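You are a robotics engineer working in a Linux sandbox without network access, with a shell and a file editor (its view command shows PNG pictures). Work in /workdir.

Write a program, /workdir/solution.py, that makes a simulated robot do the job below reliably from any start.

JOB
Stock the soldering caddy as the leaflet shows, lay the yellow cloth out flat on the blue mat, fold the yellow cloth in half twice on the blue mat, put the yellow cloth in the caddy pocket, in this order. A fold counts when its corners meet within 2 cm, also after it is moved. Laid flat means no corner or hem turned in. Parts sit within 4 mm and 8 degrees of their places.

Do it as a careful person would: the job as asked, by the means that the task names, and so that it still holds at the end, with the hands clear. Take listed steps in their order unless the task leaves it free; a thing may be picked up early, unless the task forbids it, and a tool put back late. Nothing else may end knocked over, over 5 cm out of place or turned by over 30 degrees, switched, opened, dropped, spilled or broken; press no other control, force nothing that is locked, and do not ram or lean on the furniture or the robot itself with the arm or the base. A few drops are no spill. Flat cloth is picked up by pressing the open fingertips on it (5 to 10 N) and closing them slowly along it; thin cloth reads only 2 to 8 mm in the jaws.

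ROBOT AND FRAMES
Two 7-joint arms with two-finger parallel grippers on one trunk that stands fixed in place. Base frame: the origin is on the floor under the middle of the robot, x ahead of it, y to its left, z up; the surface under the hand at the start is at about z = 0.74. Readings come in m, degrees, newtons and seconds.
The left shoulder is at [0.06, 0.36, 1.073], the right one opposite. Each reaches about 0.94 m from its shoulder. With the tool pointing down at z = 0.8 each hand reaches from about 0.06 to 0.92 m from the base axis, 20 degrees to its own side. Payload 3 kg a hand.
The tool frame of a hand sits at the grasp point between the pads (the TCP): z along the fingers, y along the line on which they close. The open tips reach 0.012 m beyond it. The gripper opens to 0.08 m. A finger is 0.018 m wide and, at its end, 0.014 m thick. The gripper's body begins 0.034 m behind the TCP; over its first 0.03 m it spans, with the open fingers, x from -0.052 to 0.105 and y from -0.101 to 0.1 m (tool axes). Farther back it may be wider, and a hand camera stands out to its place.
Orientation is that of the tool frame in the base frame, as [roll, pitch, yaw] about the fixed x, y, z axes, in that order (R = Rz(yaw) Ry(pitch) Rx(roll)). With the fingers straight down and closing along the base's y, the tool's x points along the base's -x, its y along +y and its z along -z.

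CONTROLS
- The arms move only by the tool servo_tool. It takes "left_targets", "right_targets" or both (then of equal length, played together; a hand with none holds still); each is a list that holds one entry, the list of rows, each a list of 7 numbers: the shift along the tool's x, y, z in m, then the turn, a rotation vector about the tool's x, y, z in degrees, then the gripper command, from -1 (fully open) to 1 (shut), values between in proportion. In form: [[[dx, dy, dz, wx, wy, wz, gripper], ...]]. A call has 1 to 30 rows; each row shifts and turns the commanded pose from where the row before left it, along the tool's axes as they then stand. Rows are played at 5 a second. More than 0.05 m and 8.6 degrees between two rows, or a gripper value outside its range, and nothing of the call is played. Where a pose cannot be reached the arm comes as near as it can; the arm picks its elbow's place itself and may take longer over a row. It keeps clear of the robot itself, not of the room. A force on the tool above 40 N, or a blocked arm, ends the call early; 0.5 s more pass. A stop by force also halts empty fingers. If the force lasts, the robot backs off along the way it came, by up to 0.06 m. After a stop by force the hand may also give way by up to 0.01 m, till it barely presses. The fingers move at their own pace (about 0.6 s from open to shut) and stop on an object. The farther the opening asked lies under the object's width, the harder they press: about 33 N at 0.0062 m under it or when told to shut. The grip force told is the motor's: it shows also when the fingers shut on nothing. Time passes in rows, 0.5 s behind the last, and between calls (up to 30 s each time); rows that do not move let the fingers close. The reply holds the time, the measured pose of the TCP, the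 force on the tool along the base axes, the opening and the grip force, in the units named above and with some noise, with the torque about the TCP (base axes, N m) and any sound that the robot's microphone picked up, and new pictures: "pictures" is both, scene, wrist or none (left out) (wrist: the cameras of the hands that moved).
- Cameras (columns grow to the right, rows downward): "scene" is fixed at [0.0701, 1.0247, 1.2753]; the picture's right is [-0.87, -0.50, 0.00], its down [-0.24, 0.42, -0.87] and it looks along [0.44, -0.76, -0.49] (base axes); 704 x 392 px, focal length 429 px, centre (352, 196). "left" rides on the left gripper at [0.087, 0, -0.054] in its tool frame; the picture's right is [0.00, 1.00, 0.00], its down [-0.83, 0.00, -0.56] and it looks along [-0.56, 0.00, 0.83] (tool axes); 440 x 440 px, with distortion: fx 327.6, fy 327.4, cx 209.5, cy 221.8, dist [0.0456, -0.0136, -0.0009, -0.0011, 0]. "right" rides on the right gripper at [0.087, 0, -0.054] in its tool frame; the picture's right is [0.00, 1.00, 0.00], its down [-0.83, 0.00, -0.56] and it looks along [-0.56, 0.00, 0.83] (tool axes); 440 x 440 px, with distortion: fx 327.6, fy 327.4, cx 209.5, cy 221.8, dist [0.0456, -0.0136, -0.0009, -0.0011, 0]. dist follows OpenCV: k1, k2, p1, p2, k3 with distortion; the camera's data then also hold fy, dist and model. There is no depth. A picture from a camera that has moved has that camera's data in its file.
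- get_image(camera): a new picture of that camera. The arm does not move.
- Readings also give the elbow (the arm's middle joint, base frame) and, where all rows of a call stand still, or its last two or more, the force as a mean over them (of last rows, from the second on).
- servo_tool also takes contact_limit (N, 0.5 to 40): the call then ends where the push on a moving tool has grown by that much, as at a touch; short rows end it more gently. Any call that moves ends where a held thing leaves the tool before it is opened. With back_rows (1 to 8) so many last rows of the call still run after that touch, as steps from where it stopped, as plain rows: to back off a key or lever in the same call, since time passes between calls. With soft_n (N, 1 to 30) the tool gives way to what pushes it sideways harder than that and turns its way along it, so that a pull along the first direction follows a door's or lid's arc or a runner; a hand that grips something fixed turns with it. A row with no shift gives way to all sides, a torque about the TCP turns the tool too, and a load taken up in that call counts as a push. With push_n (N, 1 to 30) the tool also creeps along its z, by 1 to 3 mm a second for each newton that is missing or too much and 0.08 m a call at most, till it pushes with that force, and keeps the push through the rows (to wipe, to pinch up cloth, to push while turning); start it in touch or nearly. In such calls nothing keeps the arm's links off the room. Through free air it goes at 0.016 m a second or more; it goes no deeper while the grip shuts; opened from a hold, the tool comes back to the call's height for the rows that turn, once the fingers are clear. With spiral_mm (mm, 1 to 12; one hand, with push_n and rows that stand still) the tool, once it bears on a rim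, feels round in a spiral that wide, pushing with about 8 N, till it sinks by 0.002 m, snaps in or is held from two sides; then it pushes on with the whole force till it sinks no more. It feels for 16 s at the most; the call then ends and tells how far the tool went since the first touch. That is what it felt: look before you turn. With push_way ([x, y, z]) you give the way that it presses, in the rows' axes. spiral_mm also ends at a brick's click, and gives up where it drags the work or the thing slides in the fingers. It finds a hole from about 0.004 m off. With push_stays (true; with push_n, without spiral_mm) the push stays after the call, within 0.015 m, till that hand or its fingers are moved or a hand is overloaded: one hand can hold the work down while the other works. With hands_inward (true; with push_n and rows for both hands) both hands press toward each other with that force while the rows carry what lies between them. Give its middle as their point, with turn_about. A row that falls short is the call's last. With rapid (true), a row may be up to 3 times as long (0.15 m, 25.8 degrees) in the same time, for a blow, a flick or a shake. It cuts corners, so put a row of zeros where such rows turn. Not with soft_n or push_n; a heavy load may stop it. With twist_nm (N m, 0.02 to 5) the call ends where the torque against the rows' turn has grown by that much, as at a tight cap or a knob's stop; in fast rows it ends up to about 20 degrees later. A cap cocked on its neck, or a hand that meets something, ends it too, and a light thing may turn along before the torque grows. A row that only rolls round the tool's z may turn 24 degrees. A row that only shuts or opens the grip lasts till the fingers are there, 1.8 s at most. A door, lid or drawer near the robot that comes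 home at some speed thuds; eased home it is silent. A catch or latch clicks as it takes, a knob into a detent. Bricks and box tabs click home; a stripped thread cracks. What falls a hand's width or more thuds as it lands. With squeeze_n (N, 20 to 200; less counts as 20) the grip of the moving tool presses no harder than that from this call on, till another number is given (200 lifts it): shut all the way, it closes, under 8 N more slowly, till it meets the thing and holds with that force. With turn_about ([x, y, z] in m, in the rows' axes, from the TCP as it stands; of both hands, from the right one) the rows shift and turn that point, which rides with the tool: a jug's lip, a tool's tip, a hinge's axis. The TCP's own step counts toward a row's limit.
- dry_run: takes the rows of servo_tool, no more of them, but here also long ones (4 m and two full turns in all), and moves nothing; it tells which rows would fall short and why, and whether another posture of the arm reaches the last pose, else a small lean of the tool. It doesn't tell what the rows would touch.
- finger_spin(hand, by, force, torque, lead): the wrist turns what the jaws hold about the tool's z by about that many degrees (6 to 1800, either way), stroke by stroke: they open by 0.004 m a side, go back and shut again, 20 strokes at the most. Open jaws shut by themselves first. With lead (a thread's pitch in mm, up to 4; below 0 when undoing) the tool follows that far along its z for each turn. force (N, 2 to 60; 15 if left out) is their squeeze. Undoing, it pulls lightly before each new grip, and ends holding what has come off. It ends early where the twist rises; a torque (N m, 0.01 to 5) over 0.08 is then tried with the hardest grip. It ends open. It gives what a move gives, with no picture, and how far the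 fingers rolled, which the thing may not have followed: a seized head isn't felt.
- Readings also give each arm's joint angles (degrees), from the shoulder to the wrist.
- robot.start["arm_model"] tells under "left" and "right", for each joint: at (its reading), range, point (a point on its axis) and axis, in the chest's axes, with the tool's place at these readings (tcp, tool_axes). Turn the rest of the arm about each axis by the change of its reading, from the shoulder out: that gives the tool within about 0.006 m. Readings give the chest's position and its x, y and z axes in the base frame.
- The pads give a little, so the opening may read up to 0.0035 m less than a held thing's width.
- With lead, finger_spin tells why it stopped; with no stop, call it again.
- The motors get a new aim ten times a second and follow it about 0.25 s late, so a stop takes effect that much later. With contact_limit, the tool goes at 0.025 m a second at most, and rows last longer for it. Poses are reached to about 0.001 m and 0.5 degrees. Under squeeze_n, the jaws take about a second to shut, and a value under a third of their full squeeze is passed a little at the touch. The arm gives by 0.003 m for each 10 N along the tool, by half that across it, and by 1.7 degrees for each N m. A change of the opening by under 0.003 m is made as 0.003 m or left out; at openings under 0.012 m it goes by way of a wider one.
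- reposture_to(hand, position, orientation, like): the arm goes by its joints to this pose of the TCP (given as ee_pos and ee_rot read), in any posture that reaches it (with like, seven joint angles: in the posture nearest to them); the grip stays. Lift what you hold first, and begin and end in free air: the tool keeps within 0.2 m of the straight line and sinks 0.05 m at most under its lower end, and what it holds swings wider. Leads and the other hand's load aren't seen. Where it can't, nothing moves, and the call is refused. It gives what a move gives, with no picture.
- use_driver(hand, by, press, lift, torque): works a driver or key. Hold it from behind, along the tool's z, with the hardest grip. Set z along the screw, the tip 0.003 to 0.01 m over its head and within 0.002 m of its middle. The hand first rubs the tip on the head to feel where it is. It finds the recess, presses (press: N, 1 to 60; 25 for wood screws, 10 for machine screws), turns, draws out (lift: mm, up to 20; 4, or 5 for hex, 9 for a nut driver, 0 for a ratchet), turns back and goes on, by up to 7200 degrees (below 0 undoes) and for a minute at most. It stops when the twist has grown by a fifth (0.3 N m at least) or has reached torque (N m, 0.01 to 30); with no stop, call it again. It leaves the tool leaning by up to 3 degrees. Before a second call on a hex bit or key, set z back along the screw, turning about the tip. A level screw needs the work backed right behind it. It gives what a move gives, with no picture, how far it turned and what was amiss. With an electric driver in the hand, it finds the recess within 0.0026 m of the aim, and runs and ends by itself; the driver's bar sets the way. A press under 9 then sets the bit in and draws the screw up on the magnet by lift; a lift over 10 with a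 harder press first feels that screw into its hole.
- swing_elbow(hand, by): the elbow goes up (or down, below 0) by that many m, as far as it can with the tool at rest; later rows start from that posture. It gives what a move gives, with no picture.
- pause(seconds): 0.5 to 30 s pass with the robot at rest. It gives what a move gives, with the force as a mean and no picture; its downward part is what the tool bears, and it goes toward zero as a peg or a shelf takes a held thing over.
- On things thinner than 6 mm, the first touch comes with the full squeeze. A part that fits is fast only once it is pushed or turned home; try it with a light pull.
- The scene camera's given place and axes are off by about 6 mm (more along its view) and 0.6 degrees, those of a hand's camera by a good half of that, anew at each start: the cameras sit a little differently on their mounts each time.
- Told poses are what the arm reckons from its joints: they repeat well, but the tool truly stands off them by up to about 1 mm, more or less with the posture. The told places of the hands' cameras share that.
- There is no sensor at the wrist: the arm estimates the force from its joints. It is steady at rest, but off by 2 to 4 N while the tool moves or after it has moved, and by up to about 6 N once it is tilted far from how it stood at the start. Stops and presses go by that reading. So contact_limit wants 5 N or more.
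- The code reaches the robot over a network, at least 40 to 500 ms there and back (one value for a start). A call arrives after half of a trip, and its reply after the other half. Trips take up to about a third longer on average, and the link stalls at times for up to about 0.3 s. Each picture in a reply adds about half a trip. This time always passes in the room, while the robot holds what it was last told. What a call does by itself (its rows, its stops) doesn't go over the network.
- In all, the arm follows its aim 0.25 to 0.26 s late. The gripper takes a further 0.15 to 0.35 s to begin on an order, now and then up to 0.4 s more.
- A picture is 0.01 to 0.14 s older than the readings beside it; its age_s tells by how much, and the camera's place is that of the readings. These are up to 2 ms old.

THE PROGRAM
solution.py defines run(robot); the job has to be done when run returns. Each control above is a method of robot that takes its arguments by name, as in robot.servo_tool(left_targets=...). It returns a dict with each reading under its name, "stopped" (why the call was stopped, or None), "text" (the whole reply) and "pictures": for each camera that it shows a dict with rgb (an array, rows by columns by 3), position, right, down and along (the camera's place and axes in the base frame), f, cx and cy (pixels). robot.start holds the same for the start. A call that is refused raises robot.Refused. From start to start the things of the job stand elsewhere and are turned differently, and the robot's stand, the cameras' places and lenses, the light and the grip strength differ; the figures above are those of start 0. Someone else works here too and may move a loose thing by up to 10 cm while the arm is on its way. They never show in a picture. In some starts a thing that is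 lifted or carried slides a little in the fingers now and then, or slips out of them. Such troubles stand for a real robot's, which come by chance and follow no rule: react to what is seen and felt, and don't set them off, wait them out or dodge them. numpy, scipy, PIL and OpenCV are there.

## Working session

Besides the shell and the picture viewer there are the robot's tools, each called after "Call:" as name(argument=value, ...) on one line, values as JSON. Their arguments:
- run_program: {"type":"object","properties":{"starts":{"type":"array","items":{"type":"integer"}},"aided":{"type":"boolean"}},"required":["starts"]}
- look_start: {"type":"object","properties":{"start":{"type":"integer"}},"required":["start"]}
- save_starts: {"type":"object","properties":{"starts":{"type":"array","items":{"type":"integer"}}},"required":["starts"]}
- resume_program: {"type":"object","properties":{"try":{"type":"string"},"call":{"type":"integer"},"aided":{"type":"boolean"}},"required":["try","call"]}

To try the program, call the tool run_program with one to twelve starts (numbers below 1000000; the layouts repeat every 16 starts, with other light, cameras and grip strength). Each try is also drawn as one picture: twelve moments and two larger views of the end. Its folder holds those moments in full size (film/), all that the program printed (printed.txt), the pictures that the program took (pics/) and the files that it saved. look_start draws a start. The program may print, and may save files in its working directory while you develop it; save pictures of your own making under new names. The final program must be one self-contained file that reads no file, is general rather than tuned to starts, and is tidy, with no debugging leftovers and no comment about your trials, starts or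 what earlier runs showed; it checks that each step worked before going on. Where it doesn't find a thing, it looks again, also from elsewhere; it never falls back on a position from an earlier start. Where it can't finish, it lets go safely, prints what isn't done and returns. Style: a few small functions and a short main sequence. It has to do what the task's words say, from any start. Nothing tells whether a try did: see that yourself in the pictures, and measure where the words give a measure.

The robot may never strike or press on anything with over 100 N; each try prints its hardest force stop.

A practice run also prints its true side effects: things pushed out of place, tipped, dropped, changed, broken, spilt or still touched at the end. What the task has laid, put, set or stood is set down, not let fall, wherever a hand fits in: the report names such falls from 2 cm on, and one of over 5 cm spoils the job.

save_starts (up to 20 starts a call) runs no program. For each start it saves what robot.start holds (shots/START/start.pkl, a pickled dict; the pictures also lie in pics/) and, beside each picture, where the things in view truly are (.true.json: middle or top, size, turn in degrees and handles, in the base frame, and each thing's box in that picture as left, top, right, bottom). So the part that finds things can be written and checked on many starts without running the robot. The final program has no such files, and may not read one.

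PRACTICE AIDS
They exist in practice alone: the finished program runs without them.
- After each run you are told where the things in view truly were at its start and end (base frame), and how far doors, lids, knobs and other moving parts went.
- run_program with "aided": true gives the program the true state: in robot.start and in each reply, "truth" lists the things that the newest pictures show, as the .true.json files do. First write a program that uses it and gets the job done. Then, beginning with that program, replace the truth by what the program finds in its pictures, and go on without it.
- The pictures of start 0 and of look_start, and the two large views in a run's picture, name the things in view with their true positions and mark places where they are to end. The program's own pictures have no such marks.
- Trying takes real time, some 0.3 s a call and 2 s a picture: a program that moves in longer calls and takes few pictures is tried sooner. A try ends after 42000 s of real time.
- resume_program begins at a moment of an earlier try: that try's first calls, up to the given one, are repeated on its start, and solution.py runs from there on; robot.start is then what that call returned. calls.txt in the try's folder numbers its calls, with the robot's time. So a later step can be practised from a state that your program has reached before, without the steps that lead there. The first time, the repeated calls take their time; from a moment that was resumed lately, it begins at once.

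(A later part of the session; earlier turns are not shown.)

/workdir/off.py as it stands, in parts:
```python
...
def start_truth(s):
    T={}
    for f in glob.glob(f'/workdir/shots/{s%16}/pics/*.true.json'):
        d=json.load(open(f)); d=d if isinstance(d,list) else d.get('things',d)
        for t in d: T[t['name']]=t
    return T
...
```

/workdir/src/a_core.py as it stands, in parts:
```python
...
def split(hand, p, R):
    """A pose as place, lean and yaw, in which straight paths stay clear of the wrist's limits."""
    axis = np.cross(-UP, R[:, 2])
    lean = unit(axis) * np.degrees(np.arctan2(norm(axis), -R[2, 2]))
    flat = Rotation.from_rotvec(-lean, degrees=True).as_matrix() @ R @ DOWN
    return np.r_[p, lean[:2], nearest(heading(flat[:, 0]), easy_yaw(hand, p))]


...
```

```bash
cd /workdir && cat exp/e18.py exp/dbg.py exp/e16.py
```

```text
REACH=.03; PICS='wrist'; TRIES=9
BOARDS=[(.40,-.08),(.35,.02),(.35,.07),(.30,-.08),(.25,-.03),(.30,-.08),(.35,-.13),(.30,-.08),(.25,-.03),(.30,-.08),(.30,-.13),(.35,-.03),(.30,-.08),(.35,-.08),(.30,-.08),(.25,-.08)]
H1=[[-60,-50,-40,-30],[120,130,140,150]][VAR%2]; H2=[[-10,0,10],[170,180,190]][0]
def gaps(tag):
    c=np.array(TRUTH['yellow cloth']['own_corners']); log(tag,'gaps',np.sort([norm(c[i]-c[j]) for i in range(4) for j in range(i)]).round(3))
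def run(robot):
    rig=Rig(robot); bench=Bench(np.array(BOARDS[START%16])+[.185,.25]); log('H',H1,H2)
    if rig.now['t']<1: rig.go({h:[(np.maximum(rig.pose(h)[0],[0,-9,1.05]),None)] for h in HANDS})
    flat=lay_flat(rig,bench)
    if not flat: return log('NOT FLAT')
    shape,u=flat; log('FLAT',rig.now['t'])
    (nl,fl,fr,nr),_=shape.rectangle(u); place=best_place(bench,H1,SIDE/2,SIDE,0,2)
    if not fold(rig,shape,edge_grips(fl,fr,u,1),place): return
    shape=look_at_cloth(rig,bench); gaps('ONCE'); u=place[1]*np.sign(place[1][0])
    (nl,fl,fr,nr),_=shape.rectangle(u); log(shape.rectangle(u)[0]); place=best_place(bench,H2,SIDE/2,SIDE/2,1,4)
    if not fold(rig,shape,edge_grips(nl,fl,across(u),2),place): return
    shape=look_at_cloth(rig,bench); gaps('TWICE'); u=place[1]*np.sign(place[1][0])
    (nl,fl,fr,nr),_=shape.rectangle(u); log(shape.rectangle(u)[0])
    if not into_pocket(rig,bench,shape,edge_grips(fl,fr,u,4)): return
    rig.lift(HANDS,.16); rig.go({"left": [(above(bench.corner + [0.14, 0.44], 0.3), tool(-60), 0.08)]})
    rig.go({'right':[camera_at(above(bench.pocket-[.1,0],.35),0,15)]}); rig.view('right'); gaps('POCKET'); cl('end')
import time as _time, os as _os
_T0=_time.time()
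_LOG=open('log.txt','w')
try: START=int(_os.getcwd().split('start')[-1])
except Exception: START=0
VAR=START//16
TRUTH={}
def log(*a):
    print(*[np.round(x,4).tolist() if isinstance(x,(np.ndarray,np.floating,float)) else x for x in a],file=_LOG,flush=True)
def note_truth(reply):
    for t in reply.get('truth') or []: TRUTH[t['name']]=t
def say(rig, tag, hands=HANDS):
    n=rig.now
    log(tag, 't',n['t'], 'real %.0f'%(_time.time()-_T0), *[f"| {h[0]} {n[h+'_ee_pos']} F {n[h+'_ft_force']} w {n[h+'_grip_width']}" for h in hands])
def cl(tag):
    c=TRUTH.get('yellow cloth')
    if c: log(tag,c['own_corners'],'open',c['lies_open'],'top',c['top_z'],{k:v for k,v in c.items() if k not in ('name','centre','corners','own_corners','lies_open','top_z','box')} or '')
def state(rig,bench,tag):
    shape=look_at_cloth(rig,bench); return shape,np.array(TRUTH['yellow cloth']['own_corners'])
def nudge(rig,hand,xy,d,push,opening=0.0,yaw=-90):
    R=tool(yaw)
    rig.go({hand:[(above(xy,.12),R,opening),(above(xy,.05),R)]})
    rig.move({hand:[(above(xy,z),R) for z in (.03,.022,.019)]})
    p=rig.pose(hand)[0]; n=max(int(norm(d)/.004),1)
    rig.play({hand:[(p,R,opening)]*5+[(p+np.r_[d,0]*(i+1)/n,R,opening) for i in range(n)]+[(p+np.r_[d,0],R,opening)]*2},push_n=push,pictures='wrist')
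    say(rig,'nudged %s by %s'%(xy.round(3),d),[hand])
    rig.move({hand:[(rig.pose(hand)[0]+UP*z,None) for z in (.004,.012,.06)]},pictures='wrist')
    cl('  after')
def run(robot):
    rig=Rig(robot); bench=Bench(np.array([.535,.27]))
    shape,c=state(rig,bench,'start')
    rig.go({"right": [(above(bench.corner + [0.16, -0.5], 0.36), tool(0))]})
    left=c[np.argsort(-c[:,1])[:2]]; top=left[np.argmax(left[:,2])][:2]; inw=np.sign(shape.middle-top)
    nudge(rig,'left',top+inw*.03,np.array([-inw[0]*.025,0]),5)
    nudge(rig,'left',top+inw*[.03,.03],np.array([inw[0]*.025,0]),5)
    nudge(rig,'left',top+inw*[.05,.04],np.array([0,.025]),3)
    nudge(rig,'left',top+inw*[.05,.04],np.array([-inw[0]*.025,0]),1.5)
    state(rig,bench,'end')
```

```bash
cd /workdir && cat off.py m.py build.sh && python3 -c "
import json,glob
t=json.load(open(glob.glob('shots/0/pics/*scene*.true.json')[0]))
for x in (t if isinstance(t,list) else t.get('things',t)): print(x)
"; ls runs runs/004_start1/pics runs/002_start0/pics
```

```text
# offline helpers: load solution.py as a module, load saved pictures as shots
import json,glob,os,cv2,numpy as np,importlib.util,sys
os.makedirs('/tmp/off',exist_ok=True); _c=os.getcwd(); os.chdir('/tmp/off')
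spec=importlib.util.spec_from_file_location('S','/workdir/solution.py'); S=importlib.util.module_from_spec(spec); spec.loader.exec_module(S); os.chdir(_c)
def shot(f):
    j=json.load(open(f[:-3]+'json')); d={k:(np.array(v) if isinstance(v,list) else v) for k,v in j.items()}
    d['rgb']=np.ascontiguousarray(cv2.imread(f)[:,:,::-1]); return d
def view(f): return S.View(shot(f),np.zeros(6))
def start_truth(s):
    T={}
    for f in glob.glob(f'/workdir/shots/{s%16}/pics/*.true.json'):
        d=json.load(open(f)); d=d if isinstance(d,list) else d.get('things',d)
        for t in d: T[t['name']]=t
    return T
def pics(run,cam='right'): return sorted(glob.glob(run+f'/pics/*{cam}.png'),key=lambda f:int(os.path.basename(f).split('_')[0]))
def grid(ims,cols,out='/workdir/v/m.png'):
    ims=list(ims)
    while len(ims)%cols: ims.append(ims[0]*0)
    cv2.imwrite(out,np.vstack([np.hstack(ims[i:i+cols]) for i in range(0,len(ims),cols)]))
#!/usr/bin/env python3
# montage: m.py RUNPREFIX [from to] [cols] [scale] [filter]
import sys,glob,cv2,numpy as np,os
run=sorted(glob.glob('runs/'+sys.argv[1]+'*'))[0]
a=int(sys.argv[2]) if len(sys.argv)>2 else 1; b=int(sys.argv[3]) if len(sys.argv)>3 else 9999
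cols=int(sys.argv[4]) if len(sys.argv)>4 else 4; sc=float(sys.argv[5]) if len(sys.argv)>5 else .8
flt=sys.argv[6] if len(sys.argv)>6 else ''
ims=[]
for f in sorted(glob.glob(run+'/pics/*.png'),key=lambda f:(int(os.path.basename(f).split('_')[0]),f)):
    n=os.path.basename(f); k=int(n.split('_')[0])
    if not a<=k<=b or flt not in n: continue
    im=cv2.imread(f)
    if 'scene' in n:
        h=int(im.shape[0]*440/im.shape[1]); im=np.vstack([cv2.resize(im,(440,h),interpolation=cv2.INTER_AREA),np.zeros((440-h,440,3),np.uint8)])
    else: im=im[::-1,::-1]
    im=cv2.resize(im,None,fx=sc,fy=sc,interpolation=cv2.INTER_AREA if sc<1 else cv2.INTER_CUBIC)
    cv2.putText(im,n[:-4],(3,im.shape[0]-5),0,.45,(0,255,255),1); ims.append(im)
while len(ims)%cols: ims.append(ims[0]*0)
cv2.imwrite('v/m.png',np.vstack([np.hstack(ims[i:i+cols]) for i in range(0,len(ims),cols)]))
#!/bin/bash
cd /workdir; for f in "$@"; do cat $f; echo; echo; done > solution.py; python3 -m py_compile solution.py && wc -l solution.py
{'name': 'cleaner bottle', 'centre': [0.698, 0.386, 0.796], 'size': [0.04, 0.04, 0.092], 'yaw': -94.0, 'tilt': 0, 'foot_top_z': [0.75, 0.842], 'box': [243, 175, 264, 216]}
{'name': 'flux bottle', 'centre': [0.765, 0.28, 0.78], 'size': [0.028, 0.028, 0.081], 'yaw': 42.0, 'tilt': 0, 'foot_top_z': [0.74, 0.821], 'box': [255, 162, 268, 193]}
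{'name': 'solder paste jar', 'centre': [0.619, 0.386, 0.772], 'size': [0.034, 0.034, 0.044], 'yaw': -90.0, 'tilt': 0, 'foot_top_z': [0.75, 0.794], 'box': [273, 201, 290, 225]}
{'name': 'solder tube', 'centre': [0.535, 0.329, 0.789], 'size': [0.02, 0.02, 0.078], 'yaw': -87.0, 'tilt': 0, 'foot_top_z': [0.75, 0.828], 'box': [322, 187, 332, 210]}
{'name': 'tip tinner pot', 'centre': [0.555, 0.386, 0.767], 'size': [0.045, 0.045, 0.035], 'yaw': -90.0, 'tilt': 0, 'foot_top_z': [0.75, 0.785], 'box': [294, 210, 315, 234]}
{'name': 'solder mask bottle', 'centre': [0.407, 0.283, 0.752], 'size': [0.024, 0.024, 0.072], 'yaw': 90.0, 'tilt': 90, 'foot_top_z': [0.735, 0.768], 'box': [370, 215, 402, 231]}
{'name': 'swab box', 'centre': [0.486, 0.417, 0.788], 'size': [0.042, 0.024, 0.076], 'yaw': 84.0, 'tilt': 0, 'foot_top_z': [0.75, 0.826], 'box': [312, 208, 335, 252]}
{'name': 'braid box', 'centre': [0.491, 0.32, 0.776], 'size': [0.048, 0.018, 0.052], 'yaw': -90.0, 'tilt': 0, 'foot_top_z': [0.75, 0.802], 'box': [337, 197, 355, 228]}
{'name': 'yellow cloth', 'centre': [0.544, -0.3, 0.756], 'corners': [[0.467, -0.223, 0.741], [0.486, -0.403, 0.749], [0.624, -0.31, 0.746], [0.612, -0.225, 0.764]], 'top_z': 0.791, 'own_corners': [[0.636, -0.247, 0.742], [0.602, -0.327, 0.741], [0.504, -0.332, 0.741], [0.467, -0.223, 0.741]], 'lies_open': 0.32, 'box': [394, 116, 457, 147]}
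{'name': 'blue mat', 'top': [0.795, 0.095, 0.74], 'size': [1.181, 0.79], 'yaw': 90.0}
{'name': 'caddy pocket', 'top': [0.585, 0.041, 0.754], 'size': [0.2, 0.202], 'yaw': -90.0}
{'name': 'soldering caddy', 'centre': [0.585, 0.104, 0.761], 'size': [0.336, 0.212, 0.022], 'yaw': -90.0, 'tilt': 0, 'foot_top_z': [0.75, 0.772], 'box': [288, 141, 417, 214]}
{'name': 'caddy board', 'centre': [0.585, 0.17, 0.75], 'size': [0.5, 0.27, 0.02], 'yaw': -90.0, 'tilt': 0, 'foot_top_z': [0.74, 0.76], 'box': [239, 145, 427, 254]}
{'name': 'caddy leaflet', 'centre': [0.909, -0.014, 0.873], 'size': [0.42, 0.193, 0.265], 'yaw': -92.0, 'tilt': 0, 'foot_top_z': [0.74, 1.005], 'box': [214, 57, 346, 172]}
runs:
002_start0
003_start0
004_start1
004_start11
004_start15
004_start3
004_start4
004_start8
005_start0
006_start0
006_start12
006_start2
006_start5
006_start6
006_start8
007_start2
008_start0
008_start13
008_start2
008_start5
008_start7
008_start9
009_start0
009_start17
009_start19
009_start2
009_start23
009_start26
009_start5
009_start6
009_start8
010_start0
010_start19
010_start2
010_start22
010_start28
010_start37
010_start39
010_start42
010_start49
010_start59
010_start61
010_start8
011_start0
011_start1
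011_start2
011_start3
011_start4
012_start49
013_start49
014_start49
015_start49
016_start49
017_start49
018_start49
019_start49
020_start49
021_start0
021_start114
021_start136
021_start155
021_start173
021_start183
021_start19
021_start36
021_start54
021_start74
021_start95
021_start97
022_start49
023_start49
024_start200
024_start211
024_start226
024_start245
024_start256
024_start276
024_start294
024_start314
024_start335
024_start337
024_start365
024_start375

runs/002_start0/pics:
000_left.json
000_left.png
000_right.json
000_right.png
000_scene.json
000_scene.png
001_right.json
001_right.png
002_right.json
002_right.png
003_right.json
003_right.png
004_right.json
004_right.png
006_right.json
006_right.png
007_right.json
007_right.png
008_right.json
008_right.png
009_right.json
009_right.png
011_left.json
011_left.png
012_left.json
012_left.png
013_left.json
013_left.png
014_right.json
014_right.png
014_scene.json
014_scene.png

runs/004_start1/pics:
000_left.json
000_left.png
000_right.json
000_right.png
000_scene.json
000_scene.png
001_left.json
001_left.png
001_right.json
001_right.png
002_left.json
002_left.png
004_left.json
004_left.png
005_left.json
005_left.png
008_right.json
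008_right.png
013_right.json
013_right.png
016_right.json
016_right.png
021_right.json
021_right.png
```

View /workdir/start0/pics/000_scene.png

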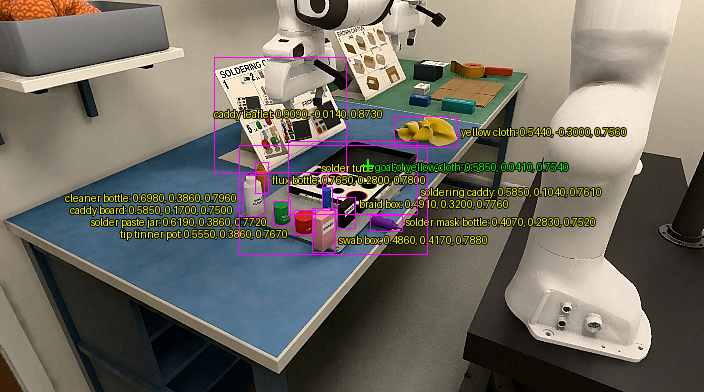

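```bash
cd /workdir && python3 - <<'E'
import cv2,numpy as np
ims=[cv2.resize(cv2.imread(f'runs/002_start0/pics/{n}.png')[::-1,::-1],None,fx=1.5,fy=1.5,interpolation=cv2.INTER_CUBIC) for n in ('011_left','012_left','013_left')]
cv2.imwrite('v/m.png',np.hstack(ims))
ims=[cv2.resize(cv2.imread(f'runs/002_start0/pics/{n}_right.png')[::-1,::-1],None,fx=1.1,fy=1.1,interpolation=cv2.INTER_CUBIC) for n in ('001','002','003','004','006','007','008','009')]
cv2.imwrite('v/m2.png',np.vstack([np.hstack(ims[:4]),np.hstack(ims[4:])]))
E
```

```text
(no output)
```

View /workdir/v/m.png

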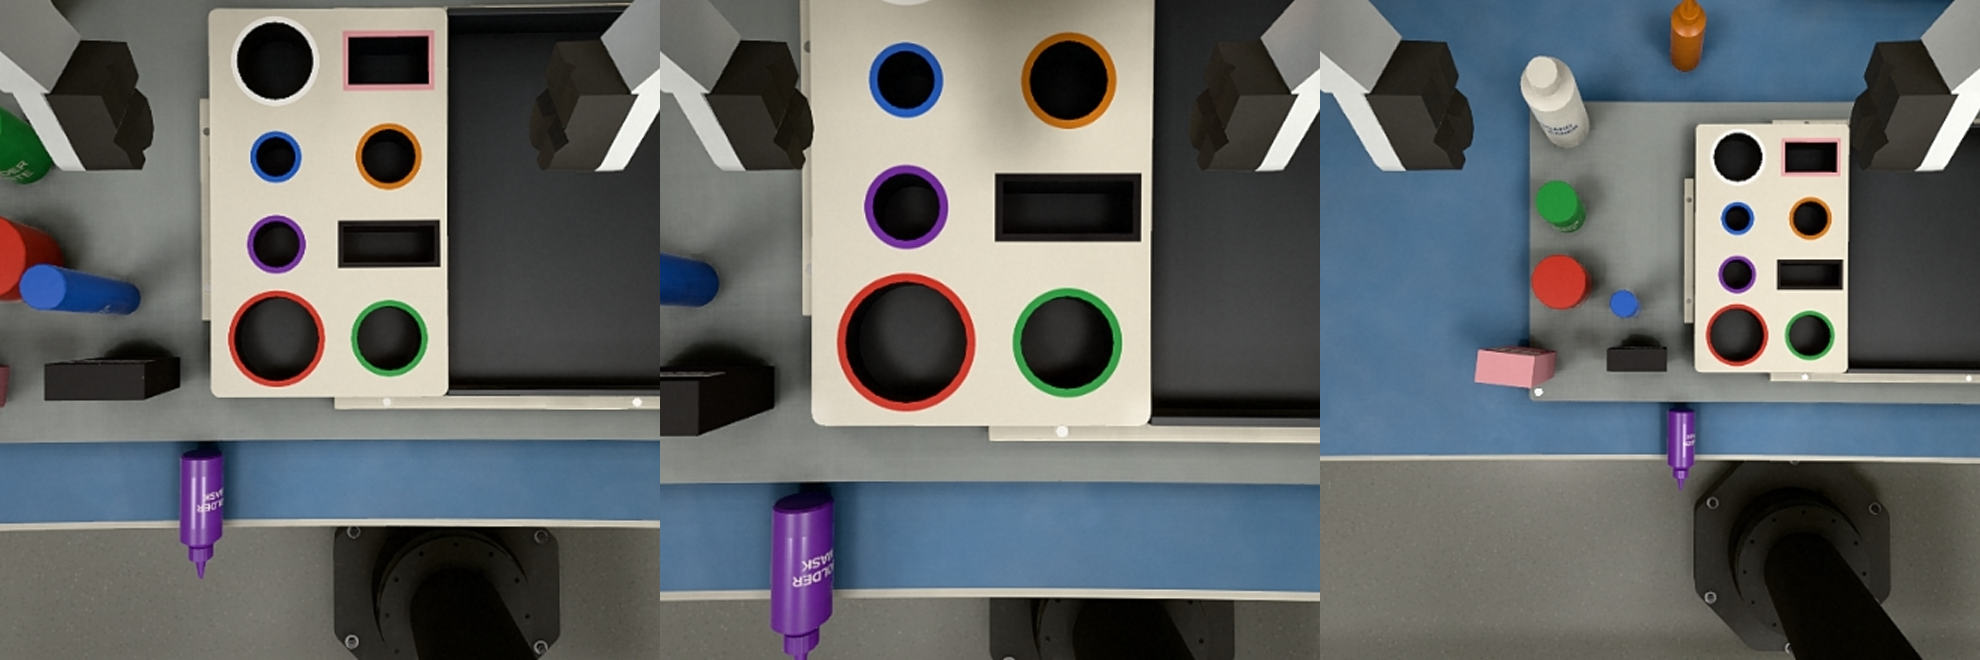

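View /workdir/v/m2.png

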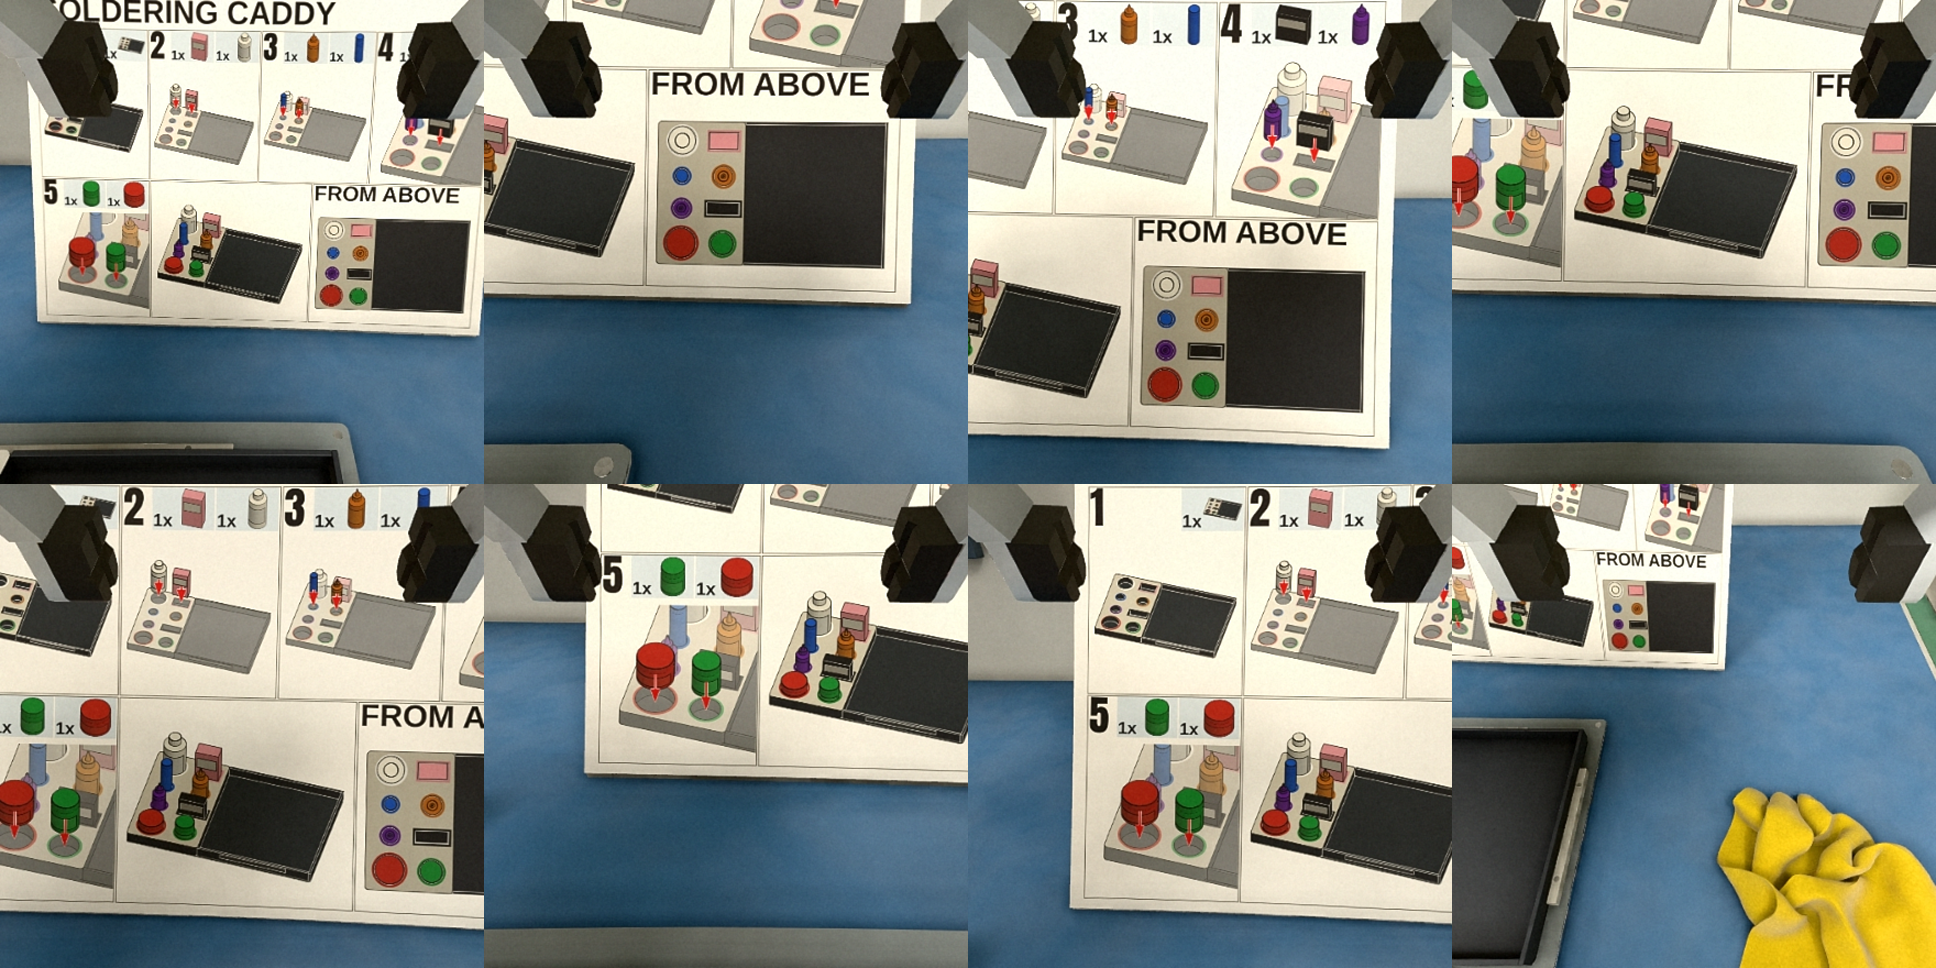

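```bash
cd /workdir && python3 - <<'E'
from off import *
names=['swab box','cleaner bottle','flux bottle','solder tube','braid box','solder mask bottle','solder paste jar','tip tinner pot']
for s in range(16):
    T=start_truth(s); b=T.get('caddy board',{}).get('centre',[0,0,0])
    print(s,'board',b[:2],T.get('soldering caddy',{}).get('yaw'), end=' ')
    for n in names:
        t=T.get(n)
        if t: print(f"| {n.split()[-2][:4] if n!='solder tube' else 'tube'} {t['centre'][0]-b[0]:.2f},{t['centre'][1]-b[1]:.2f},{t['centre'][2]:.3f} y{t['yaw']:.0f} t{t['tilt']}",end='')
        else: print('| --',end='')
    print()
E
python3 - <<'E'
import cv2,numpy as np,glob
ims=[]
for r in (1,3,4,8,11,15):
    fs=sorted(glob.glob(f'/workdir/runs/004_start{r}/pics/00[1-5]_left.png'))
    ims+= [cv2.imread(f)[::-1,::-1] for f in fs[:4]]
    while len(ims)%4: ims.append(ims[0]*0)
cv2.imwrite('/workdir/v/m.png',np.vstack([np.hstack(ims[i:i+4]) for i in range(0,12,4)]))
cv2.imwrite('/workdir/v/m2.png',np.vstack([np.hstack(ims[i:i+4]) for i in range(12,24,4)]))
E
```

```text
0 board [0.585, 0.17] -90.0 | swab -0.10,0.25,0.788 y84 t0| clea 0.11,0.22,0.796 y-94 t0| flux 0.18,0.11,0.780 y42 t0| tube -0.05,0.16,0.789 y-87 t0| brai -0.09,0.15,0.776 y-90 t0| mask -0.18,0.11,0.752 y90 t90| past 0.03,0.22,0.772 y-90 t0| tinn -0.03,0.22,0.767 y-90 t0
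1 board [0.535, 0.27] -90.0 | swab 0.10,0.27,0.778 y165 t0| clea 0.08,0.21,0.796 y93 t0| flux 0.08,0.13,0.790 y-68 t0| tube 0.02,0.19,0.789 y-54 t0| brai -0.18,0.16,0.749 y-52 t90| mask -0.13,0.26,0.776 y127 t0| past -0.02,0.14,0.772 y-145 t0| tinn -0.00,0.26,0.765 y-121 t27
2 board [0.535, 0.32] -90.0 | swab -0.12,0.32,0.752 y169 t90| clea 0.13,0.24,0.796 y57 t0| flux 0.16,0.12,0.780 y-138 t0| tube -0.07,0.27,0.779 y14 t0| brai -0.18,0.14,0.749 y122 t90| mask 0.06,0.27,0.776 y178 t0| past 0.04,0.20,0.772 y-102 t0| tinn -0.03,0.22,0.767 y-90 t0
3 board [0.485, 0.17] -90.0 | swab 0.02,0.16,0.788 y70 t0| clea 0.10,0.22,0.796 y-90 t0| flux 0.19,0.12,0.754 y89 t90| tube 0.09,0.27,0.779 y136 t0| brai -0.11,0.21,0.776 y-116 t0| mask -0.05,0.18,0.786 y-58 t0| past 0.03,0.29,0.757 y4 t90| tinn -0.03,0.26,0.764 y-66 t22
4 board [0.435, 0.22] -90.0 | swab -0.17,0.31,0.761 y-48 t90| clea 0.10,0.33,0.760 y-11 t90| flux 0.15,0.12,0.780 y-31 t0| tube 0.06,0.30,0.750 y180 t90| brai -0.15,0.16,0.772 y175 t16| mask -0.13,0.21,0.786 y-23 t0| past 0.03,0.22,0.772 y-90 t0| tinn -0.06,0.27,0.762 y155 t15
5 board [0.485, 0.17] -90.0 | swab -0.10,0.33,0.761 y19 t90| clea 0.10,0.24,0.796 y-73 t0| flux 0.15,0.12,0.780 y59 t0| tube -0.10,0.15,0.789 y-96 t0| brai -0.13,0.21,0.776 y-178 t0| mask 0.06,0.15,0.786 y-116 t0| past -0.00,0.21,0.772 y-107 t0| tinn -0.15,0.11,0.763 y-179 t18
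6 board [0.535, 0.12] -90.0 | swab -0.01,0.23,0.788 y-70 t0| clea 0.18,0.30,0.760 y-42 t90| flux 0.15,0.12,0.780 y131 t0| tube 0.07,0.23,0.789 y146 t0| brai -0.06,0.23,0.776 y-70 t0| mask -0.05,0.14,0.786 y-13 t0| past -0.16,0.29,0.757 y-141 t89| tinn 0.04,0.15,0.767 y154 t0
7 board [0.485, 0.17] -90.0 | swab -0.08,0.24,0.788 y99 t0| clea 0.12,0.21,0.796 y0 t0| flux 0.15,0.09,0.780 y-74 t0| tube 0.02,0.13,0.789 y1 t0| brai -0.11,0.18,0.776 y-12 t0| mask -0.19,0.09,0.752 y92 t90| past -0.02,0.25,0.772 y-36 t0| tinn -0.03,0.16,0.767 y-155 t0
8 board [0.435, 0.22] -90.0 | swab -0.04,0.15,0.788 y5 t0| clea 0.10,0.23,0.796 y8 t0| flux 0.15,0.10,0.780 y11 t0| tube 0.01,0.27,0.779 y-25 t0| brai -0.17,0.21,0.749 y95 t90| mask -0.18,0.15,0.752 y-89 t90| past -0.06,0.23,0.772 y70 t0| tinn 0.05,0.15,0.767 y-20 t0
9 board [0.485, 0.17] -90.0 | swab -0.09,0.22,0.788 y-90 t0| clea 0.12,0.31,0.760 y-1 t90| flux 0.15,0.11,0.780 y-162 t0| tube 0.04,0.24,0.789 y-64 t0| brai -0.17,0.22,0.749 y65 t90| mask -0.17,0.29,0.752 y-105 t90| past 0.06,0.20,0.772 y-179 t0| tinn -0.03,0.25,0.767 y157 t0
10 board [0.485, 0.12] -90.0 | swab -0.07,0.15,0.788 y-129 t0| clea 0.09,0.23,0.796 y-91 t0| flux 0.20,0.18,0.754 y-89 t90| tube 0.04,0.30,0.750 y0 t90| brai -0.01,0.27,0.766 y-160 t0| mask -0.18,0.19,0.752 y-90 t90| past 0.03,0.17,0.772 y-163 t0| tinn -0.15,0.12,0.763 y77 t17
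11 board [0.535, 0.22] -90.0 | swab -0.09,0.27,0.778 y-11 t0| clea 0.10,0.22,0.796 y-90 t0| flux 0.15,0.14,0.780 y-88 t0| tube 0.02,0.26,0.779 y134 t0| brai -0.16,0.12,0.772 y28 t15| mask -0.18,0.22,0.752 y-89 t90| past 0.04,0.15,0.772 y-48 t0| tinn -0.03,0.19,0.767 y-70 t0
12 board [0.485, 0.17] -90.0 | swab -0.13,0.32,0.752 y-13 t90| clea 0.03,0.22,0.796 y91 t0| flux 0.19,0.06,0.760 y77 t81| tube -0.15,0.08,0.779 y-178 t0| brai -0.09,0.15,0.776 y-90 t0| mask -0.18,0.20,0.752 y90 t90| past -0.03,0.20,0.772 y30 t0| tinn -0.04,0.27,0.763 y-122 t16
13 board [0.535, 0.17] -90.0 | swab -0.10,0.21,0.788 y-47 t0| clea 0.21,0.23,0.760 y88 t90| flux 0.15,0.07,0.780 y94 t0| tube -0.12,0.27,0.779 y99 t0| brai -0.09,0.15,0.776 y-90 t0| mask 0.08,0.24,0.786 y162 t0| past 0.00,0.16,0.772 y-156 t0| tinn -0.03,0.22,0.767 y-90 t0
14 board [0.485, 0.17] -90.0 | swab 0.03,0.20,0.788 y-131 t0| clea -0.11,0.23,0.796 y-142 t0| flux 0.16,0.11,0.780 y120 t0| tube -0.04,0.20,0.789 y-150 t0| brai -0.10,0.17,0.776 y-2 t0| mask 0.01,0.13,0.786 y-26 t0| past 0.03,0.27,0.762 y63 t0| tinn -0.03,0.25,0.767 y3 t0
15 board [0.435, 0.17] -90.0 | swab -0.14,0.31,0.752 y47 t90| clea 0.09,0.32,0.760 y-178 t90| flux 0.18,0.12,0.780 y-179 t0| tube 0.03,0.15,0.789 y-90 t0| brai -0.09,0.15,0.776 y-90 t0| mask -0.18,0.18,0.752 y90 t90| past 0.03,0.20,0.772 y-2 t0| tinn -0.03,0.22,0.767 y-90 t0
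```

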